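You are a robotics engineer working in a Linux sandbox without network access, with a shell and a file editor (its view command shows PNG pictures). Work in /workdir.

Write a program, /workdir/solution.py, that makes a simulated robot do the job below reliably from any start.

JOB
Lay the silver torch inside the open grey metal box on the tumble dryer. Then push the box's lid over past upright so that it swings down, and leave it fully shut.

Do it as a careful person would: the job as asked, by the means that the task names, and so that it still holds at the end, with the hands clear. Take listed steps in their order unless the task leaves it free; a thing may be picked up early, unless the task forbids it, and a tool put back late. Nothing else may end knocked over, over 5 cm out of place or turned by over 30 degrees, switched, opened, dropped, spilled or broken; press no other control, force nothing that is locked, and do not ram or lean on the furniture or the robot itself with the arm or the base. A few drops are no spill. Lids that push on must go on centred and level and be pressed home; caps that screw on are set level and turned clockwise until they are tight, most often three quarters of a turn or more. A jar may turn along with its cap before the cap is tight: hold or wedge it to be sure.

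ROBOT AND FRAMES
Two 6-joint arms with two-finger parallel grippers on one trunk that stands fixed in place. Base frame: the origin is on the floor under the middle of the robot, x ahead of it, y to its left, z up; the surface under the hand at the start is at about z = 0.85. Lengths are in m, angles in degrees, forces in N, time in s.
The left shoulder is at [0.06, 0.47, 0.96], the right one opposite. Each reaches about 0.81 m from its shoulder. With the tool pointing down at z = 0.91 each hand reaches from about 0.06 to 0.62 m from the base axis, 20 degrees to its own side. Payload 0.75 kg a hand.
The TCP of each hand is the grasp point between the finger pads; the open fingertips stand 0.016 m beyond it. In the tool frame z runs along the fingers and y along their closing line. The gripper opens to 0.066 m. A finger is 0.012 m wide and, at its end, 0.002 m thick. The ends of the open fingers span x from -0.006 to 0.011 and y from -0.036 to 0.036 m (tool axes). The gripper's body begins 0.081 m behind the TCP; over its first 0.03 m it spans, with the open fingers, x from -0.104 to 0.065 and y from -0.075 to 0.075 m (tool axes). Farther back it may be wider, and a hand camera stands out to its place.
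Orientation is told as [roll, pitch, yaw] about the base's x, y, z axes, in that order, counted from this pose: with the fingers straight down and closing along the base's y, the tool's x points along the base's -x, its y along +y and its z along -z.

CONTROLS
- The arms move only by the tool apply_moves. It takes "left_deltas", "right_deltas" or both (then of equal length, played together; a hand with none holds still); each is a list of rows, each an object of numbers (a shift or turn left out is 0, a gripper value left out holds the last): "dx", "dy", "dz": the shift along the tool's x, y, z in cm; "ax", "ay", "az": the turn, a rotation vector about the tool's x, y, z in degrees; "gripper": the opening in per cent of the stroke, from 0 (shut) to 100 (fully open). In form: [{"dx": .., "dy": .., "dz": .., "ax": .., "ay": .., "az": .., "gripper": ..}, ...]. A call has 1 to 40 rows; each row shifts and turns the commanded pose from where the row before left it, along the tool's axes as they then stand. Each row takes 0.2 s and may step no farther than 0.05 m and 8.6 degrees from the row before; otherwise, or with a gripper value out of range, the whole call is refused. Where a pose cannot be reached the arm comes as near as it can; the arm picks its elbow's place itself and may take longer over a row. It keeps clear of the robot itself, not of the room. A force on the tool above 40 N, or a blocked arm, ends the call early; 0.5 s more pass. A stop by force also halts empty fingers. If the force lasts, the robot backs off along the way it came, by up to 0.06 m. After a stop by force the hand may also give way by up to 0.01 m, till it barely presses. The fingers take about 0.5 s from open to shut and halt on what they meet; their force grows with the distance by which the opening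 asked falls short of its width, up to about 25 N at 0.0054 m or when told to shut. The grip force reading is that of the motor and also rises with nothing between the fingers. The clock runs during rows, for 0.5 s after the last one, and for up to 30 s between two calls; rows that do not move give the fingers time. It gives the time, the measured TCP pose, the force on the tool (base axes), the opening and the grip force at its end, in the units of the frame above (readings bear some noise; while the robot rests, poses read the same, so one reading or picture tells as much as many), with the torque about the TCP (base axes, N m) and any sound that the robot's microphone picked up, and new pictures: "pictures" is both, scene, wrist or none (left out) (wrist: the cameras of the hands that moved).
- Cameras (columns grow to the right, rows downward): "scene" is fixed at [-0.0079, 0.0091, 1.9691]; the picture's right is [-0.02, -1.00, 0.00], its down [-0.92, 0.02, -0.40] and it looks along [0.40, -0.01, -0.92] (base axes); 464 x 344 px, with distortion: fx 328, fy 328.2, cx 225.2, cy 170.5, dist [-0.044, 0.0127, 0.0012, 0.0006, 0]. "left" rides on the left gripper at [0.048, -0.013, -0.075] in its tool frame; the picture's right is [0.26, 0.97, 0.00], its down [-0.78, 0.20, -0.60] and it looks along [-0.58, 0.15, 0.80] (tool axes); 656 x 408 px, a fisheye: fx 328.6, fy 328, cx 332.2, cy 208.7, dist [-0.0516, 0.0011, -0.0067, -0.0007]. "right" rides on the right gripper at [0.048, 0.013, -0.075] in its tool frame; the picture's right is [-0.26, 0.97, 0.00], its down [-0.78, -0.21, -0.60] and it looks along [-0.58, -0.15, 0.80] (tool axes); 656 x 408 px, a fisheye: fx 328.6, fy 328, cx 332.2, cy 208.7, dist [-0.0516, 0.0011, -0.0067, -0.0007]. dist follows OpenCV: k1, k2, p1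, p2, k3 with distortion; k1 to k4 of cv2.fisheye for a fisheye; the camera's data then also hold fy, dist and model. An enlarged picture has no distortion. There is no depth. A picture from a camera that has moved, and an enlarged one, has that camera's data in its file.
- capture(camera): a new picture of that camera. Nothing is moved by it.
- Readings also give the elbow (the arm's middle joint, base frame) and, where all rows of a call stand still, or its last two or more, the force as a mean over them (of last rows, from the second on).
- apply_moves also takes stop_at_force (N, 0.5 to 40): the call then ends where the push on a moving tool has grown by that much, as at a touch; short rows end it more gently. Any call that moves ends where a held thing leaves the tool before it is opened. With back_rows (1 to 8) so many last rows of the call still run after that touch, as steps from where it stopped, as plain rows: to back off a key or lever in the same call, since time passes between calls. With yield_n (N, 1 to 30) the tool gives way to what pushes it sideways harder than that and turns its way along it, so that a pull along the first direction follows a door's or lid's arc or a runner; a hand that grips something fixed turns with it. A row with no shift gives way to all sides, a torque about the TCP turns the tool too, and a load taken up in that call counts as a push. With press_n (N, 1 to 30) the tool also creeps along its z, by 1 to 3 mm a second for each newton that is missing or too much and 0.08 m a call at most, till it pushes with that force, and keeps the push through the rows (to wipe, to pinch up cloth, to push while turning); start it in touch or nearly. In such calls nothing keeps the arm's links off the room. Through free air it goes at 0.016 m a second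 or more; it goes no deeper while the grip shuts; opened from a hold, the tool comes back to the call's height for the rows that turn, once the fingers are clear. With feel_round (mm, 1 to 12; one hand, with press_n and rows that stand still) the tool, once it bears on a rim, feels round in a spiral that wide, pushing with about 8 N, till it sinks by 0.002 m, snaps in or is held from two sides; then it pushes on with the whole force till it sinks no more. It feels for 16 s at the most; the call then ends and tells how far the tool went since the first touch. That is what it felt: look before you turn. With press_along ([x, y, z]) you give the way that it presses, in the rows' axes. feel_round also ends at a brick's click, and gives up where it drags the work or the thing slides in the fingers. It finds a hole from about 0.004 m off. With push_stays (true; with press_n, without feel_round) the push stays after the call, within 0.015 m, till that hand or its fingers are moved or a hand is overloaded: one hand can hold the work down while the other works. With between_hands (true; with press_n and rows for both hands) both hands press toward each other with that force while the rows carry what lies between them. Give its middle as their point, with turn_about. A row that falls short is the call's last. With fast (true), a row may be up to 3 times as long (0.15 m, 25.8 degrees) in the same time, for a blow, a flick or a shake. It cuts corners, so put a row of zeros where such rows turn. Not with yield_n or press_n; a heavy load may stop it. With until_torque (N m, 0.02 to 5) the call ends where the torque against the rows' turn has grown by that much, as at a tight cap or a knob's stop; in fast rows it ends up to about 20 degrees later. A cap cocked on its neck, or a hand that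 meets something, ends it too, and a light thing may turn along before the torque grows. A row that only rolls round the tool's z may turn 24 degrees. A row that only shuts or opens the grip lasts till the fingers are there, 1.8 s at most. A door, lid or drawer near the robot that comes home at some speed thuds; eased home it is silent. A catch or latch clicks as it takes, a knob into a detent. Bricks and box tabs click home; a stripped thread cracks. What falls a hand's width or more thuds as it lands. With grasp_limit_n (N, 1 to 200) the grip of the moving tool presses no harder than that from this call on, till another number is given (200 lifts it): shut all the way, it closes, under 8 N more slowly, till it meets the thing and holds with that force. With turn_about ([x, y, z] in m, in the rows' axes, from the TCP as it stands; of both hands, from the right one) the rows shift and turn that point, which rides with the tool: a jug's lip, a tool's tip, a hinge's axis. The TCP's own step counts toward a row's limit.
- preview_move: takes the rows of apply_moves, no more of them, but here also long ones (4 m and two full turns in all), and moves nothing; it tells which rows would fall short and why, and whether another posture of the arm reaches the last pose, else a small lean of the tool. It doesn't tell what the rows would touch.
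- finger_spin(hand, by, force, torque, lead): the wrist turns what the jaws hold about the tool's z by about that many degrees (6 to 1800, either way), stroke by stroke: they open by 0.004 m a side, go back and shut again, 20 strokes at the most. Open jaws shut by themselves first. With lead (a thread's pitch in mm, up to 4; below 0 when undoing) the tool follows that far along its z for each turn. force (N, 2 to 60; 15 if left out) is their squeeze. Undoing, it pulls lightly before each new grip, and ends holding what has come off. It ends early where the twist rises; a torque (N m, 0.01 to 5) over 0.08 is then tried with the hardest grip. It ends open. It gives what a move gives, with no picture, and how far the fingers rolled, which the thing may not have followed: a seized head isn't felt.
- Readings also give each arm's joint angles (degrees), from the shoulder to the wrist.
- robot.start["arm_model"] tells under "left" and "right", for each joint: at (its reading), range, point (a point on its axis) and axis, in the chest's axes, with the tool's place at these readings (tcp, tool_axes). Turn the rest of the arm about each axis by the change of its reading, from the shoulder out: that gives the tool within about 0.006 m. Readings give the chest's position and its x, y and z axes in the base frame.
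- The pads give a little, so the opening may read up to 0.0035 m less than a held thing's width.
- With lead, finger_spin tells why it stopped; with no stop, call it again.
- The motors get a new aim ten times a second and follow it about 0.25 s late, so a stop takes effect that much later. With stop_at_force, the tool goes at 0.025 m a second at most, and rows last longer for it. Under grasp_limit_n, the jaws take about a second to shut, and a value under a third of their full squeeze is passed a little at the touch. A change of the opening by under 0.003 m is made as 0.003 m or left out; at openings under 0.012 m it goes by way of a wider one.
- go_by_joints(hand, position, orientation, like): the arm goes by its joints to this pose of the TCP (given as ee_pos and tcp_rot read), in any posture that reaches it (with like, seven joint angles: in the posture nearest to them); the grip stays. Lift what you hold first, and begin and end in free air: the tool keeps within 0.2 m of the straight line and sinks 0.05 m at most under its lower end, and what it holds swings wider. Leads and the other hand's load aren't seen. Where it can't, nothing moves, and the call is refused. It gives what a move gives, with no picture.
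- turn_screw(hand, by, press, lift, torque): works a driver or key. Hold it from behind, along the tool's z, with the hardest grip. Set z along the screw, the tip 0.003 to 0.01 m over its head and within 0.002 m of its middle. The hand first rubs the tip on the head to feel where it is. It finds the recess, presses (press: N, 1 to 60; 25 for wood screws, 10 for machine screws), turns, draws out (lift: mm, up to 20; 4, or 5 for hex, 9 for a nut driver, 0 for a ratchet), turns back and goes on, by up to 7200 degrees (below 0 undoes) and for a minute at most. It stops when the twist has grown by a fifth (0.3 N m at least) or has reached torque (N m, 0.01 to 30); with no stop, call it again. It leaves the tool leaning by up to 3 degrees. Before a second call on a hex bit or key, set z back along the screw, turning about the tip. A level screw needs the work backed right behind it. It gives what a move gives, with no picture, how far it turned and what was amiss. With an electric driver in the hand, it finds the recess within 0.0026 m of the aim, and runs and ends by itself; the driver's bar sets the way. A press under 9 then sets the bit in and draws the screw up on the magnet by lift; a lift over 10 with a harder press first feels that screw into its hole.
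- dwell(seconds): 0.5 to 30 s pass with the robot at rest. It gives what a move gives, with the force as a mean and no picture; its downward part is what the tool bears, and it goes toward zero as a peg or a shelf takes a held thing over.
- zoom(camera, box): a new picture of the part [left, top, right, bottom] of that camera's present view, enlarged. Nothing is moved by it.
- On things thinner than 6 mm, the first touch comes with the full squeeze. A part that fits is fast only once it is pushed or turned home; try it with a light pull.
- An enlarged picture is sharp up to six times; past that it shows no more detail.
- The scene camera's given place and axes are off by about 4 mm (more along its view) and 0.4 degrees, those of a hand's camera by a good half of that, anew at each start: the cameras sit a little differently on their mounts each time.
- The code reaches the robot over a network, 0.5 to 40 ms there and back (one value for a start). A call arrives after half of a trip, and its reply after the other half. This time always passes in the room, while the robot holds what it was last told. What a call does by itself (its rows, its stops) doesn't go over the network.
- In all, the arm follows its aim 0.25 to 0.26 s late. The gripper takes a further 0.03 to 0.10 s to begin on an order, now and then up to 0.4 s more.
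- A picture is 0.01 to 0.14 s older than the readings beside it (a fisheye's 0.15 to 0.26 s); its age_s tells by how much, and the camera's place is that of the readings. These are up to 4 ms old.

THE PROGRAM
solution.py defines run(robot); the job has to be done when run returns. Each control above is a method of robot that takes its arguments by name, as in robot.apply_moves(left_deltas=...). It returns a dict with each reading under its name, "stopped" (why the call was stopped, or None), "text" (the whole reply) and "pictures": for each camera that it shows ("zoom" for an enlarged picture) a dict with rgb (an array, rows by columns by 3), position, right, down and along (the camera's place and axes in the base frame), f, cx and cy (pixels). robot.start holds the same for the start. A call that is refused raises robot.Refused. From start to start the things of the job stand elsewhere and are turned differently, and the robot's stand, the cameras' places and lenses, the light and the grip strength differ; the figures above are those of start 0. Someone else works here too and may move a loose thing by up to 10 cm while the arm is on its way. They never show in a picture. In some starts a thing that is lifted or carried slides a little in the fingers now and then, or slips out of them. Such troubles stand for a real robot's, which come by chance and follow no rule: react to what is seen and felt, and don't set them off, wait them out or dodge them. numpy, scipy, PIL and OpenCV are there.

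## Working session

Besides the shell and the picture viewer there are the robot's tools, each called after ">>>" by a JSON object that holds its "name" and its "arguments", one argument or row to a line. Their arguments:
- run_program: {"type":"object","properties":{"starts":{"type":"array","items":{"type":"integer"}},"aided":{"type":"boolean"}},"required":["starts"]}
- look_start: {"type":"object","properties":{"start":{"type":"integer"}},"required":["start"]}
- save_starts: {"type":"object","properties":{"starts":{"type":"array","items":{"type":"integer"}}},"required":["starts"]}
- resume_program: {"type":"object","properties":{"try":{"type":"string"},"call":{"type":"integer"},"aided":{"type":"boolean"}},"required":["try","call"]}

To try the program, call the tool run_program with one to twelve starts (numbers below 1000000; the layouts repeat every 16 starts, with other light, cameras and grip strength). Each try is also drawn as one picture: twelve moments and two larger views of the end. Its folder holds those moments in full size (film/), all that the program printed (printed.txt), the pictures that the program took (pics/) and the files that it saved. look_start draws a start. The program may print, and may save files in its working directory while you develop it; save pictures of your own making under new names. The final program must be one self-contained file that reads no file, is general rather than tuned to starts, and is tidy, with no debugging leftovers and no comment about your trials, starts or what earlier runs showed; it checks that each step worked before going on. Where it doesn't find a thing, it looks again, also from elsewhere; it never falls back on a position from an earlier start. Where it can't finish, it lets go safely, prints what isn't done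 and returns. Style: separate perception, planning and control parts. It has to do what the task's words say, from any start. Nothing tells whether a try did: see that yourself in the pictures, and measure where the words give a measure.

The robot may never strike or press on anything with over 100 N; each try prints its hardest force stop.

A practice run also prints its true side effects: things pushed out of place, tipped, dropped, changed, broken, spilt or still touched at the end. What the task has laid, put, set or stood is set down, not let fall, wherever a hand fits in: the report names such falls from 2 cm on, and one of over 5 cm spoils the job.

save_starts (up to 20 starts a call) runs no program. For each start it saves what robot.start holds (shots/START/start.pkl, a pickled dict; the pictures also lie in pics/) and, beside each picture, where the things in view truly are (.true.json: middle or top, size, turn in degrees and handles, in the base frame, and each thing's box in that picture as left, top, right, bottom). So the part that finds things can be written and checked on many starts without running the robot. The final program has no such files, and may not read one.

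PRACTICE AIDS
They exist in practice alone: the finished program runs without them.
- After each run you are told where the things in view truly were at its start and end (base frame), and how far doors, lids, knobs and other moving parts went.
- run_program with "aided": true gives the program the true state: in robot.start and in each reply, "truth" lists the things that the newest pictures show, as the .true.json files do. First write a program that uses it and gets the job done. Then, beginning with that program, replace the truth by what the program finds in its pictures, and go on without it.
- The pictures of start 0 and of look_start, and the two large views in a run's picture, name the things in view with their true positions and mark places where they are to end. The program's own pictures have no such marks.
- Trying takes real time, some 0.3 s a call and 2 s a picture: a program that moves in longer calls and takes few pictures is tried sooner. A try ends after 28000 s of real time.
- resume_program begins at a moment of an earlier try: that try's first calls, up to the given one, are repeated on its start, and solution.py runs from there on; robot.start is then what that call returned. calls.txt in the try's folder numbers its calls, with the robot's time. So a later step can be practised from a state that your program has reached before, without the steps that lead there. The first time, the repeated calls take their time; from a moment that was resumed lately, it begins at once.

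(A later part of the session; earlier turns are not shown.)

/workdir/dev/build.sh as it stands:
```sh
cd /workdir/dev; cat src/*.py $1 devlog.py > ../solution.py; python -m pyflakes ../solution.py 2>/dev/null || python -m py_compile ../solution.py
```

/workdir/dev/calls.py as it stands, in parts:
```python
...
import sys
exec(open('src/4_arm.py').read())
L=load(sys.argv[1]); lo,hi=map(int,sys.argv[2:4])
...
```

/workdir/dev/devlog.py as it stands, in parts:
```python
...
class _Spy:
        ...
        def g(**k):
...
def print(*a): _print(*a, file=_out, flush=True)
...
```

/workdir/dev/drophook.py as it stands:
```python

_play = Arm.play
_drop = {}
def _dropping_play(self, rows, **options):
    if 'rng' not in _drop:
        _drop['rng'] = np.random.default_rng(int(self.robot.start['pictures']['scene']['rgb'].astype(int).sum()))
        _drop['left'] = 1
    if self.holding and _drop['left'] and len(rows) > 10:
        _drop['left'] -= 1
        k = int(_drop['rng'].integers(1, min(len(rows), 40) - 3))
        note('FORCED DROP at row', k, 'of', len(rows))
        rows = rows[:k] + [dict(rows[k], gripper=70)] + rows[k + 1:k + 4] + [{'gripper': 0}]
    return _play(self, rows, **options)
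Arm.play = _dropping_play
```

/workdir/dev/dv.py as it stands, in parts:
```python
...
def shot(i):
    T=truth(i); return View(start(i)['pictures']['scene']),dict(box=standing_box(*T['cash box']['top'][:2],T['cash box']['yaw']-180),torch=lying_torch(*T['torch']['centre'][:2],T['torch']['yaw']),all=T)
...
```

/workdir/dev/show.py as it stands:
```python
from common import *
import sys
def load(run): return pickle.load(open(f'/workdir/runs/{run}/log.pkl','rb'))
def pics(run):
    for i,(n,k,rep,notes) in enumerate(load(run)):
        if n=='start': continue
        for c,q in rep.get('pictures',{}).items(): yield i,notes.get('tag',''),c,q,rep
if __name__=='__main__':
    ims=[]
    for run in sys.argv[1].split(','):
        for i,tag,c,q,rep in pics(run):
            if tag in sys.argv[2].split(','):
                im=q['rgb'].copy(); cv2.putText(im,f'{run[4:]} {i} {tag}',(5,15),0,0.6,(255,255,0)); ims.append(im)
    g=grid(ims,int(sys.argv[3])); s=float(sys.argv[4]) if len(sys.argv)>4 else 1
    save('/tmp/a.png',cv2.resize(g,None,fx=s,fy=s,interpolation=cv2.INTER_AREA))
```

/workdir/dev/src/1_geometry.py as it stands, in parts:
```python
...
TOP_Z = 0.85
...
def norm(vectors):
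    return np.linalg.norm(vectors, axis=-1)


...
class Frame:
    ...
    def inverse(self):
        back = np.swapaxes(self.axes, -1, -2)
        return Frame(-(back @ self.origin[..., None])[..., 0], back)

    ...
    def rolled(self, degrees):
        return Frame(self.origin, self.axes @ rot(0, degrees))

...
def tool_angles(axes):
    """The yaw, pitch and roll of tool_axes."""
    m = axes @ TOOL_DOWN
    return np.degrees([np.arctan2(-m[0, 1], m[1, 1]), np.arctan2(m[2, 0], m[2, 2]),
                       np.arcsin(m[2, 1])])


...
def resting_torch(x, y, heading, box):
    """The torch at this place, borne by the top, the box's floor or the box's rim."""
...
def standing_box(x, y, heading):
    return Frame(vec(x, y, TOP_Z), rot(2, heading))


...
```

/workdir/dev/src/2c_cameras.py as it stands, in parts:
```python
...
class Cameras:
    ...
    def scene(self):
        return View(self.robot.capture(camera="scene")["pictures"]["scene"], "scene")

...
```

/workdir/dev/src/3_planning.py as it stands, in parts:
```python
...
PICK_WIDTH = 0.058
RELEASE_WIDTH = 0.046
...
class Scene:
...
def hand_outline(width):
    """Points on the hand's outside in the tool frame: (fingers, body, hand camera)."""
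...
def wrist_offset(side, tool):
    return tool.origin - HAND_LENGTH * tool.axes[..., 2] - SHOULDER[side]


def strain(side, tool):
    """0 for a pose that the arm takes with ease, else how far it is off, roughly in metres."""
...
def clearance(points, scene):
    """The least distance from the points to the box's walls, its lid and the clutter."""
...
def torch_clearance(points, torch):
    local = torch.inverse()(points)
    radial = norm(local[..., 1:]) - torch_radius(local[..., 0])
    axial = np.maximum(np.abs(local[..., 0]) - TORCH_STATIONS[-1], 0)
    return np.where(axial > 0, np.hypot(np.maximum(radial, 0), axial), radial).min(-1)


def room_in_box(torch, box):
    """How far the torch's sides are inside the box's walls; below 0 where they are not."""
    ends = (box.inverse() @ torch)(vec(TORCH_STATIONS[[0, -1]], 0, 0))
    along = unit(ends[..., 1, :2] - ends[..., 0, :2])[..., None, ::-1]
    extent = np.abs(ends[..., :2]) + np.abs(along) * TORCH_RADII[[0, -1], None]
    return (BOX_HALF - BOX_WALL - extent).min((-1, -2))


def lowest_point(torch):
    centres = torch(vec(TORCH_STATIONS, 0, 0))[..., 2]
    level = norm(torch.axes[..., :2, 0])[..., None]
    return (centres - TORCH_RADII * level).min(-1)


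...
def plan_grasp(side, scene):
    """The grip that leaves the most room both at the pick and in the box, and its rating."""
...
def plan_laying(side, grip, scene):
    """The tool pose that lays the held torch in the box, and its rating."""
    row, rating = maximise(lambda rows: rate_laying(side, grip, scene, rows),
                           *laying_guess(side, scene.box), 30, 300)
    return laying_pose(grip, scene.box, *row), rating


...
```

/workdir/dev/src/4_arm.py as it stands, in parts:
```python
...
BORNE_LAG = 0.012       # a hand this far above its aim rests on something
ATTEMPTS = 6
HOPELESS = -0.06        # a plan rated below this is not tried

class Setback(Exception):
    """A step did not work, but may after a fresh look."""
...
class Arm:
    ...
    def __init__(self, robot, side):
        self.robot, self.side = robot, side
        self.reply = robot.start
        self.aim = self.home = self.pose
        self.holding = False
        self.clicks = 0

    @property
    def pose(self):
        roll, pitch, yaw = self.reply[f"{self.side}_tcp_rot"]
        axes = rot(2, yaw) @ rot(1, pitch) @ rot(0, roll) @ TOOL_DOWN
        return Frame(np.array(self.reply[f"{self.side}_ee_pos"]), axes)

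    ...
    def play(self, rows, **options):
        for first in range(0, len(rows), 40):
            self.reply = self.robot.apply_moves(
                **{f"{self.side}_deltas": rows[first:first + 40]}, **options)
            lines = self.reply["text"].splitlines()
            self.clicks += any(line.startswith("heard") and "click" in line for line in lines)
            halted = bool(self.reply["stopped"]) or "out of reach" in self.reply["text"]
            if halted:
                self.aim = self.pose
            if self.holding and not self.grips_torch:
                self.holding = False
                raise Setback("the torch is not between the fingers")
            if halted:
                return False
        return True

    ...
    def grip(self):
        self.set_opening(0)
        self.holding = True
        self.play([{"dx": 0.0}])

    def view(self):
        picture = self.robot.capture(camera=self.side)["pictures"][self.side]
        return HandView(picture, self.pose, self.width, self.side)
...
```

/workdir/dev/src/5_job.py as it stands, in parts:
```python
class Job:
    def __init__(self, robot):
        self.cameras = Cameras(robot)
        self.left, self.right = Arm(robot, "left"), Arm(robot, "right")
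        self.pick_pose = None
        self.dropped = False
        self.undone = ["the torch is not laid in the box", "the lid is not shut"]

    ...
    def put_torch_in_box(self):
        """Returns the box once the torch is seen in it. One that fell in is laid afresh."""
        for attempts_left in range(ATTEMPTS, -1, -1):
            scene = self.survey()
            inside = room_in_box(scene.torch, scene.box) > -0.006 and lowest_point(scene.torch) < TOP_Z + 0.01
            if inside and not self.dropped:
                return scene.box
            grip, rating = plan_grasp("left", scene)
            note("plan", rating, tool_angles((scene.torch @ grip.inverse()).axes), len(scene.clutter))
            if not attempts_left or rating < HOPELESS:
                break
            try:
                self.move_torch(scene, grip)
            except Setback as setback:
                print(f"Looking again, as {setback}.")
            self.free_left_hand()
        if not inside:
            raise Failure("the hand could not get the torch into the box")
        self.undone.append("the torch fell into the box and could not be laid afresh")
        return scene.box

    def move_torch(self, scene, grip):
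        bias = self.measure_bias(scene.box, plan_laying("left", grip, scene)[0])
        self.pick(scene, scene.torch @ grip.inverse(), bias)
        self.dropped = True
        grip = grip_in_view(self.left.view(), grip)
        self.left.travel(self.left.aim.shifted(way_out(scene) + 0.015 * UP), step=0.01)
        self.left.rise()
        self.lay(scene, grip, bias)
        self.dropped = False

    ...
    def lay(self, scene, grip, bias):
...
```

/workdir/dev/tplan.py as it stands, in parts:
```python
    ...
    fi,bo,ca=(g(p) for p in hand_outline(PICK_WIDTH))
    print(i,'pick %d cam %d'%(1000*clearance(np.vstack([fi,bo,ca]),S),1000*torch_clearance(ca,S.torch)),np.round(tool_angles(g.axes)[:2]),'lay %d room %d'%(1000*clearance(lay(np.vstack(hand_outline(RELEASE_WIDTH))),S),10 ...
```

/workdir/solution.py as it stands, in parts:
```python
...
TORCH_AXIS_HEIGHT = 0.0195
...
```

```bash
cd /workdir/dev; python - <<'E'
s=open('src/5_job.py').read()
s=s.replace(" and lowest_point(scene.torch) < TOP_Z + 0.01","")
open('src/5_job.py','w').write(s)
E
cat > tplan2.py <<'E'
from dv import *
def rep(name,S):
    grip,r=plan_grasp('left',S); lay,r2=plan_laying('left',grip,S); g=S.torch@grip.inverse()
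    fi,bo,ca=(g(p) for p in hand_outline(PICK_WIDTH))
    print(name,'r %.3f'%r,'pick %d cam %d'%(1000*clearance(np.vstack([fi,bo,ca]),S),1000*torch_clearance(ca,S.torch)),np.round(tool_angles(g.axes)),'st %d'%(1000*grip.inverse().origin[0]),'lay %d room %d'%(1000*clearance(lay(np.vstack(hand_outline(RELEASE_WIDTH))),S),1000*room_in_box(lay@grip,S.box)),np.round(tool_angles(lay.axes)),'%.3f %.3f'%(norm(wrist_offset('left',g)),norm(wrist_offset('left',lay))),'strain %.3f'%strain('left',g))
for i in range(16):
    v,T=shot(i); b=T['box'].origin
    rep(i,Scene(T['box'],T['torch'].rolled(-18),[(b[0]+0.155,b[1]+0.19,0.095,0.075)]))
for bx,by in ((0.445,-0.059),(0.545,-0.059),(0.495,0.041)):
    box=standing_box(bx,by,0); cl=[(bx+0.155,by+0.19,0.095,0.075)]
    for x,y,h in ((0,0,0),(0,0,180),(0,0.058,0),(0,-0.058,0),(-0.035,0.034,0),(0,0,45),(0,0,-45),(0,0.06,80),(0,0.11,80),(0,0.1,-60),(0,0.108,0)):
        t=resting_torch(bx+x,by+y,h,box); rep(((bx,by),x,y,h,'z%.3f'%t.origin[2]),Scene(box,t,cl))
E
python tplan2.py
```

```text
0 r 0.035 pick 59 cam 41 [84. 24.  0.] st -12 lay 25 room 25 [-18.  24.  -3.] 0.492 0.585 strain 0.000
1 r 0.036 pick 83 cam 48 [-139.   18.    0.] st -11 lay 28 room 39 [-0. 18. -0.] 0.404 0.574 strain 0.000
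2 r 0.036 pick 63 cam 44 [-110.   21.    0.] st -12 lay 26 room 37 [-13.  21.  -1.] 0.480 0.585 strain 0.000
3 r 0.036 pick 25 cam 48 [68. 18.  0.] st -11 lay 28 room 39 [-0. 18. -0.] 0.500 0.563 strain 0.000
4 r 0.027 pick 26 cam 12 [-120.   33.    2.] st -14 lay 19 room 19 [-32.  34.  -5.] 0.485 0.585 strain 0.000
5 r 0.035 pick 96 cam 41 [-80.  24.   0.] st -12 lay 25 room 25 [-18.  24.  -3.] 0.361 0.585 strain 0.000
6 r 0.032 pick 115 cam 38 [36. 27. -2.] st -13 lay 21 room 21 [-21.  28.  -4.] 0.407 0.585 strain 0.000
7 r 0.036 pick 84 cam 41 [20. 12. -0.] st -11 lay 29 room 39 [ 0. 12. -0.] 0.363 0.563 strain 0.000
8 r 0.028 pick 54 cam 18 [-129.   44.    1.] st -7 lay 20 room 20 [-22.  44.   4.] 0.484 0.585 strain 0.000
9 r 0.035 pick 135 cam 41 [-87.  24.   0.] st -12 lay 25 room 25 [-18.  24.  -3.] 0.327 0.585 strain 0.000
10 r 0.035 pick 127 cam 41 [-68.  24.   0.] st -12 lay 25 room 25 [-18.  24.  -3.] 0.329 0.585 strain 0.000
11 r 0.015 pick 33 cam 6 [-6. 45.  0.] st 0 lay 14 room 14 [-34.  46.  -1.] 0.444 0.585 strain 0.000
12 r 0.036 pick 50 cam 44 [-43.  22.   0.] st -12 lay 25 room 34 [-15.  22.  -1.] 0.429 0.585 strain 0.000
13 r 0.036 pick 41 cam 48 [14. 18. -0.] st -11 lay 28 room 39 [-0. 18. -0.] 0.388 0.564 strain 0.000
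14 r 0.014 pick 28 cam 22 [-163.   30.   18.] st -12 lay 20 room 20 [-36.  32.  -2.] 0.562 0.585 strain 0.000
15 r 0.015 pick 34 cam 6 [-4. 45.  0.] st 0 lay 14 room 14 [-34.  46.  -1.] 0.441 0.585 strain 0.000
((0.445, -0.059), 0, 0, 0, 'z0.873') r 0.023 pick 18 cam 31 [-0. 33. -8.] st -4 lay 25 room 28 [-16.  33.  -1.] 0.578 0.585 strain 0.000
((0.445, -0.059), 0, 0, 180, 'z0.873') r 0.019 pick 17 cam 16 [  1.  32. -10.] st 0 lay 25 room 37 [-16.  32.  -1.] 0.578 0.585 strain 0.000
((0.445, -0.059), 0, 0.058, 0, 'z0.873') r 0.011 pick 4 cam 41 [ 0. 24.  2.] st -12 lay 25 room 25 [-18.  24.  -3.] 0.567 0.585 strain 0.000
((0.445, -0.059), 0, -0.058, 0, 'z0.873') r -0.020 pick -5 cam 26 [ -1.  50. -17.] st -18 lay 17 room 17 [ 0. 50.  4.] 0.585 0.577 strain 0.000
((0.445, -0.059), -0.035, 0.034, 0, 'z0.873') r 0.007 pick 2 cam 35 [ 0. 29.  4.] st -12 lay 25 room 28 [-15.  30.  -4.] 0.568 0.585 strain 0.000
((0.445, -0.059), 0, 0, 45, 'z0.873') r -0.051 pick 12 cam 35 [-136.   21.   20.] st -22 lay 22 room 22 [  0.  22. -15.] 0.591 0.585 strain 0.006
((0.445, -0.059), 0, 0, -45, 'z0.873') r 0.027 pick 24 cam 39 [-44.  28.  13.] st 0 lay 25 room 28 [-19.  29.  -1.] 0.578 0.585 strain 0.000
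((0.445, -0.059), 0, 0.06, 80, 'z0.906') r 0.008 pick 11 cam 3 [-105.   19.   11.] st -20 lay 25 room 34 [-21.  41.   2.] 0.567 0.577 strain 0.000
((0.445, -0.059), 0, 0.11, 80, 'z0.907') r 0.016 pick 14 cam 43 [ 84.  -3. -10.] st 0 lay 24 room 24 [-27.  25.   3.] 0.556 0.585 strain 0.000
((0.445, -0.059), 0, 0.1, -60, 'z0.909') r 0.019 pick 18 cam 63 [-62.  32.  -4.] st -35 lay 25 room 25 [  5.   7. -13.] 0.458 0.585 strain 0.000
((0.445, -0.059), 0, 0.108, 0, 'z0.869') r 0.012 pick 5 cam 41 [-0. 24. -2.] st -12 lay 24 room 25 [-18.  24.  -4.] 0.517 0.585 strain 0.000
((0.545, -0.059), 0, 0, 0, 'z0.873') r -0.009 pick 0 cam 27 [ -1.  51. -14.] st -20 lay 14 room 14 [-25.  51.   3.] 0.585 0.585 strain 0.000
((0.545, -0.059), 0, 0, 180, 'z0.873') r -0.064 pick 1 cam 6 [  1.  45. -20.] st 0 lay 14 room 14 [-32.  46.  -5.] 0.593 0.585 strain 0.008
((0.545, -0.059), 0, 0.058, 0, 'z0.873') r 0.003 pick 3 cam 30 [-0. 36. -5.] st -16 lay 9 room 10 [-40.  35.   4.] 0.581 0.585 strain 0.000
((0.545, -0.059), 0, -0.058, 0, 'z0.873') r -0.229 pick -7 cam 42 [ -1.  51. -20.] st -35 lay 11 room 26 [-1. 50. -0.] 0.614 0.585 strain 0.029
((0.545, -0.059), -0.035, 0.034, 0, 'z0.873') r 0.001 pick 0 cam 20 [ 0. 45.  1.] st -12 lay 12 room 12 [-29.  46.  -2.] 0.583 0.585 strain 0.000
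((0.545, -0.059), 0, 0, 45, 'z0.873') r -0.515 pick 24 cam 75 [ 44.  -3. -20.] st -23 lay 4 room 4 [ -2.  -1. -27.] 0.656 0.585 strain 0.071
((0.545, -0.059), 0, 0, -45, 'z0.873') r 0.004 pick 5 cam 37 [-45.  35.  -3.] st -27 lay 8 room 8 [-38.  34.   4.] 0.580 0.585 strain 0.000
((0.545, -0.059), 0, 0.06, 80, 'z0.906') r -0.182 pick 3 cam 6 [-109.   22.   18.] st 0 lay 14 room 14 [-32.  46.  -5.] 0.606 0.585 strain 0.021
((0.545, -0.059), 0, 0.11, 80, 'z0.907') r 0.003 pick 4 cam 0 [-99.  68.   1.] st -19 lay 11 room 13 [-33.  43.  -6.] 0.570 0.585 strain 0.000
((0.545, -0.059), 0, 0.1, -60, 'z0.909') r 0.008 pick 7 cam 36 [-64.  56.  -8.] st -12 lay 10 room 10 [-42.  31.  -0.] 0.498 0.585 strain 0.000
((0.545, -0.059), 0, 0.108, 0, 'z0.869') r 0.008 pick 5 cam 35 [-0. 29. -2.] st -11 lay 9 room 9 [-45.  31.  -0.] 0.568 0.585 strain 0.000
((0.495, 0.041), 0, 0, 0, 'z0.873') r 0.035 pick 24 cam 50 [-0. 17. -3.] st -12 lay 28 room 39 [-0. 17. -0.] 0.567 0.567 strain 0.000
((0.495, 0.041), 0, 0, 180, 'z0.873') r 0.035 pick 24 cam 31 [ 0. 21. -3.] st -7 lay 27 room 39 [-0. 21.  0.] 0.570 0.572 strain 0.000
((0.495, 0.041), 0, 0.058, 0, 'z0.873') r 0.011 pick 4 cam 50 [ 0. 17.  2.] st -11 lay 28 room 39 [-0. 17. -0.] 0.536 0.566 strain 0.000
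((0.495, 0.041), 0, -0.058, 0, 'z0.873') r -0.004 pick -6 cam 24 [ 0. 39.  1.] st -11 lay 22 room 22 [ 0. 39.  1.] 0.578 0.532 strain 0.000
((0.495, 0.041), -0.035, 0.034, 0, 'z0.873') r 0.012 pick 10 cam 54 [ 1. 16. 12.] st -14 lay 29 room 39 [-0. 16. -0.] 0.558 0.568 strain 0.000
((0.495, 0.041), 0, 0, 45, 'z0.873') r 0.026 pick 30 cam 62 [ 44.  10. -16.] st -11 lay 31 room 39 [-0. 10. -0.] 0.567 0.584 strain 0.000
((0.495, 0.041), 0, 0, -45, 'z0.873') r 0.033 pick 25 cam 54 [-45.  15.   6.] st -4 lay 29 room 39 [-0. 15. -0.] 0.567 0.577 strain 0.000
((0.495, 0.041), 0, 0.06, 80, 'z0.906') r 0.021 pick 17 cam 10 [-103.   14.    6.] st -24 lay 25 room 37 [-19.  35.  -0.] 0.560 0.539 strain 0.000
((0.495, 0.041), 0, 0.11, 80, 'z0.907') r 0.019 pick 15 cam 29 [83.  7. -8.] st 0 lay 25 room 32 [-8. 34. -1.] 0.548 0.535 strain 0.000
((0.495, 0.041), 0, 0.1, -60, 'z0.909') r 0.020 pick 19 cam 68 [-62.  25.  -4.] st -34 lay 27 room 39 [ 0.  0. -3.] 0.462 0.585 strain 0.000
((0.495, 0.041), 0, 0.108, 0, 'z0.869') r 0.012 pick 5 cam 50 [-0. 17. -2.] st -11 lay 28 room 39 [-0. 17. -0.] 0.493 0.566 strain 0.000
```

```bash
cd /workdir/dev; python - <<'E'
def sub(path, old, new):
    s=open(path).read(); assert s.count(old)==1,(path,old,s.count(old)); open(path,'w').write(s.replace(old,new))
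a='src/4_arm.py'; j='src/5_job.py'
sub(a,"""        self.holding = False
        self.clicks = 0
""","""        self.holding = False
        self.fall = 0.0     # how far the torch has fallen from this hand since it was last gripped
        self.clicks = 0
""")
sub(a,"""        for first in range(0, len(rows), 40):
            self.reply""","""        for first in range(0, len(rows), 40):
            before = self.pose
            self.reply""")
sub(a,"""                self.holding = False
                raise Setback("the torch is not""","""                self.holding = False
                height = max(before.origin[2], self.pose.origin[2]) - TOP_Z - TORCH_AXIS_HEIGHT
                self.fall = max(self.fall, height)
                raise Setback("the torch is not""")
sub(a,"""        self.play([{"dx": 0.0}])

    def view""","""        self.play([{"dx": 0.0}])
        self.fall = 0.0

    def view""")
sub(a,"ATTEMPTS = 6\n","GENTLE_FALL = 0.03\nATTEMPTS = 6\n")
sub(j,"        self.dropped = False\n        self.undone","        self.undone")
sub(j,"        self.dropped = True\n","")
sub(j,"        self.dropped = False\n","")
sub(j,"if inside and not self.dropped:","if inside and self.left.fall < GENTLE_FALL:")
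E
bash build.sh; cat drophook.py >> ../solution.py; grep -n "dropped" ../solution.py
```

```text
(no output)
```

>>> {"name": "run_program", "arguments": {
  "starts": [300,301,302,303,304,305,306,307,308,309,310,311],
  "aided": true
}}

```text
start 300: the program did not end by itself; ended at 62 s after 26 calls; force stops 0; side effects: torch is still touched; picture: runs/010_start300/film.png
truly, at the start (base frame, m): torch middle [0.454, 0.158, 0.872], turned -43.0 degrees; cash box top [0.495, -0.009, 0.854], turned 180.0 degrees; cash box lid middle [0.495, -0.139, 0.984], turned to 105.0 degrees (shut 0.0, open 105.0); washing machine program dial middle [0.346, -0.495, 0.776], turned to -0.0 degrees (shut 0.0, open 315.0); tumble dryer water tank middle [0.408, 0.348, 0.768], slid to 0.0 (shut 0.0, open 0.2); washing machine soap drawer middle [0.437, -0.314, 0.77], slid to 0.0 (shut 0.0, open 0.2); clothes peg middle [0.598, 0.348, 0.855], turned -45.0 degrees; peg jaw middle [0.605, 0.35, 0.855], turned to -0.0 degrees (shut 0.0, open 14.0); pink towel middle [0.438, 0.895, 1.173], its own corners [[0.458, 0.758, 1.055], [0.45, 1.012, 1.061], [0.433, 1.022, 1.056], [0.426, 0.773, 1.061]], 14% lying open
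truly, at the end (base frame, m): torch middle [0.45, 0.16, 0.956], turned -43.0 degrees; cash box top [0.495, -0.009, 0.854], turned 180.0 degrees; cash box lid middle [0.495, -0.139, 0.984], turned to 105.0 degrees (shut 0.0, open 105.0); peg jaw middle [0.608, 0.184, 0.86], turned to -0.0 degrees (shut 0.0, open 14.0); clothes peg middle [0.615, 0.18, 0.86], turned 91.0 degrees; cash box middle [0.495, -0.009, 0.876], turned 180.0 degrees; peg jaw middle [0.627, 0.184, 0.86], turned to -0.0 degrees (shut 0.0, open 14.0); tumble dryer program dial middle [0.326, 0.165, 0.776], turned to -0.0 degrees (shut 0.0, open 315.0); clothes peg middle [0.634, 0.18, 0.86], turned 91.0 degrees; peg basket middle [0.65, 0.18, 0.886], turned 90.0 degrees; peg jaw middle [0.646, 0.184, 0.86], turned to -0.0 degrees (shut 0.0, open 14.0); clothes peg middle [0.653, 0.18, 0.86], turned 91.0 degrees; peg jaw middle [0.665, 0.184, 0.86], turned to -0.0 degrees (shut 0.0, open 14.0); clothes peg middle [0.672, 0.18, 0.86], turned 91.0 degrees; clothes peg middle [0.598, 0.348, 0.855], turned -45.0 degrees; tumble dryer water tank middle [0.408, 0.348, 0.768], slid to 0.0 (shut 0.0, open 0.2)
truly, parts that move: cash box lid turns from 0 (shut) to 105 (open) degrees: 105 at the start, 105 to 105 on the way, 105 at the end; washing machine program dial turns from 0 (shut) to 315 (open) degrees: -0 at the start, -0 to -0 on the way, -0 at the end; tumble dryer water tank slides from 0 (shut) to 200 (open) mm: 0 at the start, 0 to 0 on the way, 0 at the end; washing machine soap drawer slides from 0 (shut) to 200 (open) mm: 0 at the start, 0 to 0 on the way, 0 at the end; peg jaw turns from 0 (shut) to 14 (open) degrees: -0 at the start, -0 to -0 on the way, -0 at the end; tumble dryer power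 button slides from 0 (shut) to 2 (open) mm: -0 at the start, -0 to -0 on the way, -0 at the end; tumble dryer program dial turns from 0 (shut) to 315 (open) degrees: -0 at the start, -0 to -0 on the way, -0 at the end; tumble dryer start button slides from 0 (shut) to 2 (open) mm: -0 at the start, -0 to -0 on the way, -0 at the end

start 301: the program ran to its end; ended at 648 s after 197 calls; force stops 0; side effects: torch was dropped, not set down; torch was let fall 10 cm into its place; picture: runs/010_start301/film.png
truly, at the start (base frame, m): torch middle [0.407, 0.235, 0.872], turned 14.0 degrees; cash box top [0.495, 0.041, 0.854], turned 180.0 degrees; cash box lid middle [0.495, -0.089, 0.984], turned to 105.0 degrees (shut 0.0, open 105.0); washing machine program dial middle [0.346, -0.445, 0.776], turned to -0.0 degrees (shut 0.0, open 315.0); tumble dryer water tank middle [0.408, 0.398, 0.768], slid to 0.0 (shut 0.0, open 0.2); clothes peg middle [0.598, 0.398, 0.855], turned -45.0 degrees; peg jaw middle [0.605, 0.4, 0.855], turned to -0.0 degrees (shut 0.0, open 14.0)
truly, at the end (base frame, m): torch middle [0.484, -0.004, 0.871], turned 164.0 degrees; cash box lid middle [0.495, 0.043, 0.926], turned to -0.0 degrees (shut 0.0, open 105.0); washing machine program dial middle [0.346, -0.445, 0.776], turned to -0.0 degrees (shut 0.0, open 315.0); tumble dryer water tank middle [0.408, 0.398, 0.768], slid to 0.0 (shut 0.0, open 0.2); clothes peg middle [0.598, 0.398, 0.855], turned -45.0 degrees; peg jaw middle [0.605, 0.4, 0.855], turned to -0.0 degrees (shut 0.0, open 14.0)
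truly, parts that move: cash box lid turns from 0 (shut) to 105 (open) degrees: 105 at the start, -0 to 105 on the way, -0 at the end; washing machine program dial turns from 0 (shut) to 315 (open) degrees: -0 at the start, -0 to -0 on the way, -0 at the end; tumble dryer water tank slides from 0 (shut) to 200 (open) mm: 0 at the start, 0 to 0 on the way, 0 at the end; peg jaw turns from 0 (shut) to 14 (open) degrees: -0 at the start, -0 to -0 on the way, -0 at the end; tumble dryer power button slides from 0 (shut) to 2 (open) mm: -0 at the start, -0 to -0 on the way, -0 at the end; tumble dryer program dial turns from 0 (shut) to 315 (open) degrees: -0 at the start, -0 to -0 on the way, -0 at the end; tumble dryer start button slides from 0 (shut) to 2 (open) mm: -0 at the start, -0 to -0 on the way, -0 at the end; peg jaw turns from 0 (shut) to 14 (open) degrees: -0 at the start, -0 to -0 on the way, -0 at the end

start 302: the program ran to its end; ended at 396 s after 167 calls; force stops 0; side effects: torch was dropped, not set down; torch was let fall 10 cm into its place; picture: runs/010_start302/film.png
truly, at the start (base frame, m): torch middle [0.487, 0.137, 0.872], turned 18.0 degrees; cash box top [0.544, -0.014, 0.854], turned 179.0 degrees; cash box lid middle [0.543, -0.144, 0.984], turned to 105.0 degrees (shut 0.0, open 105.0); washing machine program dial middle [0.396, -0.495, 0.776], turned to -0.0 degrees (shut 0.0, open 315.0); tumble dryer water tank middle [0.458, 0.348, 0.768], slid to 0.0 (shut 0.0, open 0.2)
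truly, at the end (base frame, m): torch middle [0.509, 0.171, 0.866], turned 8.0 degrees; cash box top [0.544, -0.014, 0.854], turned 179.0 degrees; cash box lid middle [0.543, -0.144, 0.984], turned to 105.0 degrees (shut 0.0, open 105.0); washing machine program dial middle [0.396, -0.495, 0.776], turned to -0.0 degrees (shut 0.0, open 315.0)
truly, parts that move: cash box lid turns from 0 (shut) to 105 (open) degrees: 105 at the start, 105 to 105 on the way, 105 at the end; washing machine program dial turns from 0 (shut) to 315 (open) degrees: -0 at the start, -0 to -0 on the way, -0 at the end; tumble dryer water tank slides from 0 (shut) to 200 (open) mm: 0 at the start, 0 to 0 on the way, 0 at the end; tumble dryer power button slides from 0 (shut) to 2 (open) mm: -0 at the start, -0 to -0 on the way, -0 at the end; tumble dryer program dial turns from 0 (shut) to 315 (open) degrees: -0 at the start, -0 to -0 on the way, -0 at the end; tumble dryer start button slides from 0 (shut) to 2 (open) mm: -0 at the start, -0 to -0 on the way, -0 at the end; peg jaw turns from 0 (shut) to 14 (open) degrees: -0 at the start, -0 to -0 on the way, -0 at the end; peg jaw turns from 0 (shut) to 14 (open) degrees: -0 at the start, -0 to -0 on the way, -0 at the end

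start 303: the program ran to its end; ended at 215 s after 94 calls; force stops 0; side effects: torch was dropped, not set down; torch was let fall 7 cm into its place; picture: runs/010_start303/film.png
truly, at the start (base frame, m): torch middle [0.48, 0.125, 0.872], turned 176.0 degrees; cash box top [0.545, -0.059, 0.854], turned 180.0 degrees; cash box lid middle [0.545, -0.189, 0.984], turned to 105.0 degrees (shut 0.0, open 105.0); washing machine program dial middle [0.396, -0.545, 0.776], turned to -0.0 degrees (shut 0.0, open 315.0); pink towel middle [0.488, 0.845, 1.173], its own corners [[0.508, 0.708, 1.055], [0.5, 0.962, 1.061], [0.483, 0.972, 1.056], [0.476, 0.723, 1.061]], 14% lying open; washing machine soap drawer middle [0.487, -0.364, 0.77], slid to 0.0 (shut 0.0, open 0.2)
truly, at the end (base frame, m): torch middle [0.552, -0.07, 0.87], turned 147.0 degrees; cash box lid middle [0.545, -0.055, 0.926], turned to -0.0 degrees (shut 0.0, open 105.0); washing machine program dial middle [0.396, -0.545, 0.776], turned to -0.0 degrees (shut 0.0, open 315.0); pink towel middle [0.488, 0.845, 1.173], its own corners [[0.508, 0.708, 1.055], [0.5, 0.962, 1.061], [0.483, 0.972, 1.056], [0.476, 0.723, 1.061]], 14% lying open; tumble dryer water tank middle [0.458, 0.298, 0.768], slid to 0.0 (shut 0.0, open 0.2); washing machine soap drawer middle [0.487, -0.364, 0.77], slid to 0.0 (shut 0.0, open 0.2)
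truly, parts that move: cash box lid turns from 0 (shut) to 105 (open) degrees: 105 at the start, -0 to 105 on the way, -0 at the end; washing machine program dial turns from 0 (shut) to 315 (open) degrees: -0 at the start, -0 to -0 on the way, -0 at the end; washing machine soap drawer slides from 0 (shut) to 200 (open) mm: 0 at the start, 0 to 0 on the way, 0 at the end; tumble dryer power button slides from 0 (shut) to 2 (open) mm: -0 at the start, -0 to -0 on the way, -0 at the end; tumble dryer program dial turns from 0 (shut) to 315 (open) degrees: -0 at the start, -0 to -0 on the way, -0 at the end; tumble dryer start button slides from 0 (shut) to 2 (open) mm: -0 at the start, -0 to -0 on the way, -0 at the end; peg jaw turns from 0 (shut) to 14 (open) degrees: -0 at the start, -0 to -0 on the way, -0 at the end; peg jaw turns from 0 (shut) to 14 (open) degrees: -0 at the start, -0 to -0 on the way, -0 at the end

start 304: the program ran to its end; ended at 313 s after 126 calls; force stops 0; side effects: none; picture: runs/010_start304/film.png
truly, at the start (base frame, m): torch middle [0.375, 0.19, 0.872], turned 84.0 degrees; cash box top [0.445, -0.059, 0.854], turned 180.0 degrees; cash box lid middle [0.445, -0.189, 0.984], turned to 105.0 degrees (shut 0.0, open 105.0); pink towel middle [0.388, 0.845, 1.173], its own corners [[0.408, 0.708, 1.055], [0.4, 0.962, 1.061], [0.383, 0.972, 1.056], [0.376, 0.723, 1.061]], 14% lying open; washing machine program dial middle [0.296, -0.545, 0.776], turned to -0.0 degrees (shut 0.0, open 315.0); washing machine soap drawer middle [0.387, -0.364, 0.77], slid to 0.0 (shut 0.0, open 0.2); tumble dryer water tank middle [0.358, 0.298, 0.768], slid to 0.0 (shut 0.0, open 0.2); clothes peg middle [0.548,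 0.298, 0.855], turned -45.0 degrees; peg jaw middle [0.555, 0.3, 0.855], turned to -0.0 degrees (shut 0.0, open 14.0); laundry liquid bottle middle [0.693, -0.432, 0.97], turned -91.0 degrees; starch bottle middle [0.69, -0.524, 0.97], turned -77.0 degrees
truly, at the end (base frame, m): torch middle [0.439, -0.076, 0.876], turned -18.0 degrees; cash box lid middle [0.445, -0.054, 0.926], turned to -0.0 degrees (shut 0.0, open 105.0); washing machine program dial middle [0.296, -0.545, 0.776], turned to -0.0 degrees (shut 0.0, open 315.0); washing machine soap drawer middle [0.387, -0.364, 0.77], slid to 0.0 (shut 0.0, open 0.2); tumble dryer water tank middle [0.358, 0.298, 0.768], slid to 0.0 (shut 0.0, open 0.2); clothes peg middle [0.548, 0.298, 0.855], turned -45.0 degrees; peg jaw middle [0.555, 0.3, 0.855], turned to -0.0 degrees (shut 0.0, open 14.0); laundry liquid bottle middle [0.693, -0.432, 0.97], turned -91.0 degrees
truly, parts that move: cash box lid turns from 0 (shut) to 105 (open) degrees: 105 at the start, -0 to 105 on the way, -0 at the end; washing machine program dial turns from 0 (shut) to 315 (open) degrees: -0 at the start, -0 to -0 on the way, -0 at the end; washing machine soap drawer slides from 0 (shut) to 200 (open) mm: 0 at the start, 0 to 0 on the way, 0 at the end; tumble dryer water tank slides from 0 (shut) to 200 (open) mm: 0 at the start, 0 to 0 on the way, 0 at the end; peg jaw turns from 0 (shut) to 14 (open) degrees: -0 at the start, -0 to -0 on the way, -0 at the end; tumble dryer power button slides from 0 (shut) to 2 (open) mm: -0 at the start, -0 to -0 on the way, -0 at the end; tumble dryer program dial turns from 0 (shut) to 315 (open) degrees: -0 at the start, -0 to -0 on the way, -0 at the end; tumble dryer start button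 slides from 0 (shut) to 2 (open) mm: -0 at the start, -0 to -0 on the way, -0 at the end

start 305: the program did not end by itself; ended at 103 s after 37 calls; force stops 0; side effects: none; picture: runs/010_start305/film.png
truly, at the start (base frame, m): torch middle [0.383, 0.326, 0.872], turned -139.0 degrees; cash box top [0.445, -0.009, 0.854], turned 180.0 degrees; cash box lid middle [0.445, -0.139, 0.984], turned to 105.0 degrees (shut 0.0, open 105.0); washing machine program dial middle [0.296, -0.495, 0.776], turned to -0.0 degrees (shut 0.0, open 315.0); clothes peg middle [0.548, 0.348, 0.855], turned -45.0 degrees; tumble dryer water tank middle [0.358, 0.348, 0.768], slid to 0.0 (shut 0.0, open 0.2); peg jaw middle [0.555, 0.35, 0.855], turned to -0.0 degrees (shut 0.0, open 14.0); washing machine soap drawer middle [0.387, -0.314, 0.77], slid to 0.0 (shut 0.0, open 0.2); pink towel middle [0.388, 0.895, 1.173], its own corners [[0.408, 0.758, 1.055], [0.4, 1.012, 1.061], [0.383, 1.022, 1.056], [0.376, 0.773, 1.061]], 14% lying open; starch bottle middle [0.69, -0.474, 0.97], turned -77.0 degrees; clothes peg middle [0.592, 0.329, 0.855], turned -70.0 degrees; peg jaw middle [0.6, 0.328, 0.855], turned to -0.0 degrees (shut 0.0, open 14.0)
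truly, at the end (base frame, m): torch middle [0.391, 0.249, 0.872], turned -129.0 degrees; cash box top [0.445, -0.009, 0.854], turned 180.0 degrees; cash box lid middle [0.445, -0.139, 0.984], turned to 105.0 degrees (shut 0.0, open 105.0); clothes peg middle [0.548, 0.348, 0.855], turned -45.0 degrees; tumble dryer water tank middle [0.358, 0.348, 0.768], slid to 0.0 (shut 0.0, open 0.2); peg jaw middle [0.558, 0.184, 0.86], turned to -0.0 degrees (shut 0.0, open 14.0); peg jaw middle [0.555, 0.35, 0.855], turned to -0.0 degrees (shut 0.0, open 14.0); clothes peg middle [0.565, 0.18, 0.86], turned 91.0 degrees; peg jaw middle [0.577, 0.184, 0.86], turned to -0.0 degrees (shut 0.0, open 14.0); clothes peg middle [0.584, 0.18, 0.86], turned 91.0 degrees; clothes peg middle [0.592, 0.329, 0.855], turned -70.0 degrees; peg jaw middle [0.6, 0.328, 0.855], turned to -0.0 degrees (shut 0.0, open 14.0); peg jaw middle [0.596, 0.184, 0.86], turned to -0.0 degrees (shut 0.0, open 14.0); peg basket middle [0.6, 0.18, 0.886], turned 90.0 degrees; tumble dryer program dial middle [0.276, 0.165, 0.776], turned to -0.0 degrees (shut 0.0, open 315.0); clothes peg middle [0.603, 0.18, 0.86], turned 91.0 degrees
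truly, parts that move: cash box lid turns from 0 (shut) to 105 (open) degrees: 105 at the start, 105 to 105 on the way, 105 at the end; washing machine program dial turns from 0 (shut) to 315 (open) degrees: -0 at the start, -0 to -0 on the way, -0 at the end; tumble dryer water tank slides from 0 (shut) to 200 (open) mm: 0 at the start, 0 to 0 on the way, 0 at the end; peg jaw turns from 0 (shut) to 14 (open) degrees: -0 at the start, -0 to -0 on the way, -0 at the end; washing machine soap drawer slides from 0 (shut) to 200 (open) mm: 0 at the start, 0 to 0 on the way, 0 at the end; peg jaw turns from 0 (shut) to 14 (open) degrees: -0 at the start, -0 to -0 on the way, -0 at the end; tumble dryer power button slides from 0 (shut) to 2 (open) mm: -0 at the start, -0 to -0 on the way, -0 at the end; tumble dryer program dial turns from 0 (shut) to 315 (open) degrees: -0 at the start, -0 to -0 on the way, -0 at the end

start 306: the program ran to its end; ended at 248 s after 94 calls; force stops 0; side effects: none; picture: runs/010_start306/film.png
truly, at the start (base frame, m): torch middle [0.495, 0.321, 0.872], turned -110.0 degrees; cash box top [0.545, 0.041, 0.854], turned 180.0 degrees; cash box lid middle [0.545, -0.089, 0.984], turned to 105.0 degrees (shut 0.0, open 105.0); washing machine program dial middle [0.396, -0.445, 0.776], turned to -0.0 degrees (shut 0.0, open 315.0); tumble dryer water tank middle [0.458, 0.398, 0.768], slid to 0.0 (shut 0.0, open 0.2)
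truly, at the end (base frame, m): torch middle [0.54, 0.038, 0.876], turned -17.0 degrees; cash box lid middle [0.548, 0.045, 0.926], turned to -0.0 degrees (shut 0.0, open 105.0); washing machine program dial middle [0.396, -0.445, 0.776], turned to -0.0 degrees (shut 0.0, open 315.0); tumble dryer water tank middle [0.458, 0.398, 0.768], slid to 0.0 (shut 0.0, open 0.2)
truly, parts that move: cash box lid turns from 0 (shut) to 105 (open) degrees: 105 at the start, -0 to 105 on the way, -0 at the end; washing machine program dial turns from 0 (shut) to 315 (open) degrees: -0 at the start, -0 to -0 on the way, -0 at the end; tumble dryer water tank slides from 0 (shut) to 200 (open) mm: 0 at the start, 0 to 0 on the way, 0 at the end; tumble dryer power button slides from 0 (shut) to 2 (open) mm: -0 at the start, -0 to -0 on the way, -0 at the end; tumble dryer program dial turns from 0 (shut) to 315 (open) degrees: -0 at the start, -0 to -0 on the way, -0 at the end; tumble dryer start button slides from 0 (shut) to 2 (open) mm: -0 at the start, -0 to -0 on the way, -0 at the end; peg jaw turns from 0 (shut) to 14 (open) degrees: -0 at the start, -0 to -0 on the way, -0 at the end; peg jaw turns from 0 (shut) to 14 (open) degrees: -0 at the start, -0 to -0 on the way, -0 at the end

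start 307: the program did not end by itself; ended at 210 s after 71 calls; force stops 0; side effects: none; picture: runs/010_start307/film.png
truly, at the start (base frame, m): torch middle [0.531, 0.332, 0.872], turned 68.0 degrees; cash box top [0.545, 0.091, 0.854], turned 180.0 degrees; cash box lid middle [0.545, -0.039, 0.984], turned to 105.0 degrees (shut 0.0, open 105.0); washing machine program dial middle [0.396, -0.395, 0.776], turned to -0.0 degrees (shut 0.0, open 315.0); tumble dryer water tank middle [0.458, 0.448, 0.768], slid to 0.0 (shut 0.0, open 0.2); tumble dryer program dial middle [0.376, 0.265, 0.776], turned to -0.0 degrees (shut 0.0, open 315.0)
truly, at the end (base frame, m): torch middle [0.531, 0.332, 0.872], turned 68.0 degrees; cash box top [0.545, 0.091, 0.854], turned 180.0 degrees; cash box lid middle [0.545, -0.039, 0.984], turned to 105.0 degrees (shut 0.0, open 105.0); washing machine program dial middle [0.396, -0.395, 0.776], turned to -0.0 degrees (shut 0.0, open 315.0); tumble dryer water tank middle [0.458, 0.448, 0.768], slid to 0.0 (shut 0.0, open 0.2); tumble dryer program dial middle [0.376, 0.265, 0.776], turned to -0.0 degrees (shut 0.0, open 315.0)
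truly, parts that move: cash box lid turns from 0 (shut) to 105 (open) degrees: 105 at the start, 105 to 105 on the way, 105 at the end; washing machine program dial turns from 0 (shut) to 315 (open) degrees: -0 at the start, -0 to -0 on the way, -0 at the end; tumble dryer water tank slides from 0 (shut) to 200 (open) mm: 0 at the start, 0 to 0 on the way, 0 at the end; tumble dryer program dial turns from 0 (shut) to 315 (open) degrees: -0 at the start, -0 to -0 on the way, -0 at the end; tumble dryer start button slides from 0 (shut) to 2 (open) mm: -0 at the start, -0 to -0 on the way, -0 at the end; tumble dryer power button slides from 0 (shut) to 2 (open) mm: -0 at the start, -0 to -0 on the way, -0 at the end; washing machine soap drawer slides from 0 (shut) to 200 (open) mm: 0 at the start, 0 to 0 on the way, 0 at the end

start 308: the program ran to its end; ended at 321 s after 124 calls; force stops 0; side effects: torch was dropped, not set down; torch was let fall 6 cm into its place; picture: runs/010_start308/film.png
truly, at the start (base frame, m): torch middle [0.395, 0.092, 0.872], turned 60.0 degrees; cash box top [0.495, -0.059, 0.854], turned 180.0 degrees; cash box lid middle [0.495, -0.189, 0.984], turned to 105.0 degrees (shut 0.0, open 105.0); washing machine program dial middle [0.346, -0.545, 0.776], turned to -0.0 degrees (shut 0.0, open 315.0); pink towel middle [0.438, 0.845, 1.173], its own corners [[0.458, 0.708, 1.055], [0.45, 0.962, 1.061], [0.433, 0.972, 1.056], [0.426, 0.723, 1.061]], 14% lying open; washing machine soap drawer middle [0.437, -0.364, 0.77], slid to 0.0 (shut 0.0, open 0.2); tumble dryer water tank middle [0.408, 0.298, 0.768], slid to 0.0 (shut 0.0, open 0.2)
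truly, at the end (base frame, m): torch middle [0.415, 0.074, 0.903], turned 88.0 degrees; cash box top [0.495, -0.059, 0.854], turned 180.0 degrees; cash box lid middle [0.495, -0.189, 0.984], turned to 105.0 degrees (shut 0.0, open 105.0); washing machine program dial middle [0.346, -0.545, 0.776], turned to -0.0 degrees (shut 0.0, open 315.0); washing machine soap drawer middle [0.437, -0.364, 0.77], slid to 0.0 (shut 0.0, open 0.2); tumble dryer water tank middle [0.408, 0.298, 0.768], slid to 0.0 (shut 0.0, open 0.2)
truly, parts that move: cash box lid turns from 0 (shut) to 105 (open) degrees: 105 at the start, 105 to 105 on the way, 105 at the end; washing machine program dial turns from 0 (shut) to 315 (open) degrees: -0 at the start, -0 to -0 on the way, -0 at the end; washing machine soap drawer slides from 0 (shut) to 200 (open) mm: 0 at the start, 0 to 0 on the way, 0 at the end; tumble dryer water tank slides from 0 (shut) to 200 (open) mm: 0 at the start, 0 to 0 on the way, 0 at the end; tumble dryer power button slides from 0 (shut) to 2 (open) mm: -0 at the start, -0 to -0 on the way, -0 at the end; tumble dryer program dial turns from 0 (shut) to 315 (open) degrees: -0 at the start, -0 to -0 on the way, -0 at the end; tumble dryer start button slides from 0 (shut) to 2 (open) mm: -0 at the start, -0 to -0 on the way, -0 at the end; peg jaw turns from 0 (shut) to 14 (open) degrees: -0 at the start, -0 to -0 on the way, -0 at the end

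start 309: the program ran to its end; ended at 249 s after 94 calls; force stops 0; side effects: none; picture: runs/010_start309/film.png
truly, at the start (base frame, m): torch middle [0.373, 0.196, 0.872], turned -80.0 degrees; cash box top [0.445, -0.059, 0.854], turned 180.0 degrees; cash box lid middle [0.445, -0.189, 0.984], turned to 105.0 degrees (shut 0.0, open 105.0); pink towel middle [0.388, 0.845, 1.173], its own corners [[0.408, 0.708, 1.055], [0.4, 0.962, 1.061], [0.383, 0.972, 1.056], [0.376, 0.723, 1.061]], 14% lying open; washing machine program dial middle [0.296, -0.545, 0.776], turned to -0.0 degrees (shut 0.0, open 315.0); washing machine soap drawer middle [0.387, -0.364, 0.77], slid to 0.0 (shut 0.0, open 0.2); tumble dryer water tank middle [0.358, 0.298, 0.768], slid to 0.0 (shut 0.0, open 0.2); laundry liquid bottle middle [0.693, -0.432, 0.97], turned -91.0 degrees; starch bottle middle [0.69, -0.524, 0.97], turned -77.0 degrees
truly, at the end (base frame, m): torch middle [0.437, -0.067, 0.871], turned -20.0 degrees; cash box lid middle [0.445, -0.056, 0.926], turned to -0.0 degrees (shut 0.0, open 105.0); washing machine program dial middle [0.296, -0.545, 0.776], turned to -0.0 degrees (shut 0.0, open 315.0); washing machine soap drawer middle [0.387, -0.364, 0.77], slid to 0.0 (shut 0.0, open 0.2); tumble dryer water tank middle [0.358, 0.298, 0.768], slid to 0.0 (shut 0.0, open 0.2); clothes peg middle [0.548, 0.298, 0.855], turned -45.0 degrees; peg jaw middle [0.555, 0.3, 0.855], turned to -0.0 degrees (shut 0.0, open 14.0); laundry liquid bottle middle [0.693, -0.432, 0.97], turned -91.0 degrees; starch bottle middle [0.69, -0.524, 0.97], turned -77.0 degrees
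truly, parts that move: cash box lid turns from 0 (shut) to 105 (open) degrees: 105 at the start, -0 to 105 on the way, -0 at the end; washing machine program dial turns from 0 (shut) to 315 (open) degrees: -0 at the start, -0 to -0 on the way, -0 at the end; washing machine soap drawer slides from 0 (shut) to 200 (open) mm: 0 at the start, 0 to 0 on the way, 0 at the end; tumble dryer water tank slides from 0 (shut) to 200 (open) mm: 0 at the start, 0 to 0 on the way, 0 at the end; tumble dryer power button slides from 0 (shut) to 2 (open) mm: -0 at the start, -0 to -0 on the way, -0 at the end; tumble dryer program dial turns from 0 (shut) to 315 (open) degrees: -0 at the start, -0 to -0 on the way, -0 at the end; tumble dryer start button slides from 0 (shut) to 2 (open) mm: -0 at the start, -0 to -0 on the way, -0 at the end; peg jaw turns from 0 (shut) to 14 (open) degrees: -0 at the start, -0 to -0 on the way, -0 at the end

start 310: the program ran to its end; ended at 577 s after 193 calls; force stops 1, the hardest at 40 N; side effects: none; picture: runs/010_start310/film.png
truly, at the start (base frame, m): torch middle [0.482, 0.311, 0.872], turned 36.0 degrees; cash box top [0.545, -0.009, 0.854], turned 180.0 degrees; cash box lid middle [0.545, -0.139, 0.984], turned to 105.0 degrees (shut 0.0, open 105.0); washing machine program dial middle [0.396, -0.495, 0.776], turned to -0.0 degrees (shut 0.0, open 315.0); tumble dryer water tank middle [0.458, 0.348, 0.768], slid to 0.0 (shut 0.0, open 0.2)
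truly, at the end (base frame, m): torch middle [0.544, -0.03, 0.873], turned -24.0 degrees; cash box lid middle [0.54, -0.013, 0.926], turned to -0.0 degrees (shut 0.0, open 105.0); washing machine program dial middle [0.396, -0.495, 0.776], turned to -0.0 degrees (shut 0.0, open 315.0); tumble dryer water tank middle [0.458, 0.348, 0.768], slid to 0.0 (shut 0.0, open 0.2)
truly, parts that move: cash box lid turns from 0 (shut) to 105 (open) degrees: 105 at the start, -0 to 105 on the way, -0 at the end; washing machine program dial turns from 0 (shut) to 315 (open) degrees: -0 at the start, -0 to -0 on the way, -0 at the end; tumble dryer water tank slides from 0 (shut) to 200 (open) mm: 0 at the start, 0 to 0 on the way, 0 at the end; tumble dryer power button slides from 0 (shut) to 2 (open) mm: -0 at the start, -0 to -0 on the way, -0 at the end; tumble dryer program dial turns from 0 (shut) to 315 (open) degrees: -0 at the start, -0 to -0 on the way, -0 at the end; tumble dryer start button slides from 0 (shut) to 2 (open) mm: -0 at the start, -0 to -0 on the way, -0 at the end; peg jaw turns from 0 (shut) to 14 (open) degrees: -0 at the start, -0 to -0 on the way, -0 at the end; peg jaw turns from 0 (shut) to 14 (open) degrees: -0 at the start, -0 to -0 on the way, -0 at the end

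start 311: the program ran to its end; ended at 385 s after 156 calls; force stops 5, the hardest at 49 N; side effects: none; picture: runs/010_start311/film.png
truly, at the start (base frame, m): torch middle [0.371, 0.283, 0.872], turned -160.0 degrees; cash box top [0.445, 0.041, 0.854], turned 180.0 degrees; cash box lid middle [0.445, -0.089, 0.984], turned to 105.0 degrees (shut 0.0, open 105.0); washing machine program dial middle [0.296, -0.445, 0.776], turned to -0.0 degrees (shut 0.0, open 315.0); clothes peg middle [0.548, 0.398, 0.855], turned -45.0 degrees; tumble dryer water tank middle [0.358, 0.398, 0.768], slid to 0.0 (shut 0.0, open 0.2); peg jaw middle [0.555, 0.4, 0.855], turned to -0.0 degrees (shut 0.0, open 14.0); clothes peg middle [0.592, 0.379, 0.855], turned -70.0 degrees; peg jaw middle [0.6, 0.378, 0.855], turned to -0.0 degrees (shut 0.0, open 14.0); washing machine soap drawer middle [0.387, -0.264, 0.77], slid to 0.0 (shut 0.0, open 0.2); starch bottle middle [0.69, -0.424, 0.97], turned -77.0 degrees
truly, at the end (base frame, m): torch middle [0.445, 0.048, 0.874], turned -179.0 degrees; cash box lid middle [0.444, 0.048, 0.926], turned to -0.0 degrees (shut 0.0, open 105.0); washing machine program dial middle [0.296, -0.445, 0.776], turned to -0.0 degrees (shut 0.0, open 315.0); tumble dryer water tank middle [0.358, 0.398, 0.768], slid to 0.0 (shut 0.0, open 0.2); clothes peg middle [0.548, 0.398, 0.855], turned -45.0 degrees; peg jaw middle [0.555, 0.4, 0.855], turned to -0.0 degrees (shut 0.0, open 14.0); clothes peg middle [0.592, 0.379, 0.855], turned -70.0 degrees; peg jaw middle [0.6, 0.378, 0.855], turned to -0.0 degrees (shut 0.0, open 14.0); washing machine soap drawer middle [0.387, -0.264, 0.77], slid to 0.0 (shut 0.0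, open 0.2); starch bottle middle [0.69, -0.424, 0.97], turned -77.0 degrees
truly, parts that move: cash box lid turns from 0 (shut) to 105 (open) degrees: 105 at the start, -0 to 105 on the way, -0 at the end; washing machine program dial turns from 0 (shut) to 315 (open) degrees: -0 at the start, -0 to -0 on the way, -0 at the end; tumble dryer water tank slides from 0 (shut) to 200 (open) mm: 0 at the start, 0 to 0 on the way, 0 at the end; peg jaw turns from 0 (shut) to 14 (open) degrees: -0 at the start, -0 to -0 on the way, -0 at the end; peg jaw turns from 0 (shut) to 14 (open) degrees: -0 at the start, -0 to -0 on the way, -0 at the end; washing machine soap drawer slides from 0 (shut) to 200 (open) mm: 0 at the start, 0 to 0 on the way, 0 at the end; tumble dryer power button slides from 0 (shut) to 2 (open) mm: -0 at the start, -0 to -0 on the way, -0 at the end; tumble dryer program dial turns from 0 (shut) to 315 (open) degrees: -0 at the start, -0 to -0 on the way, -0 at the end
```

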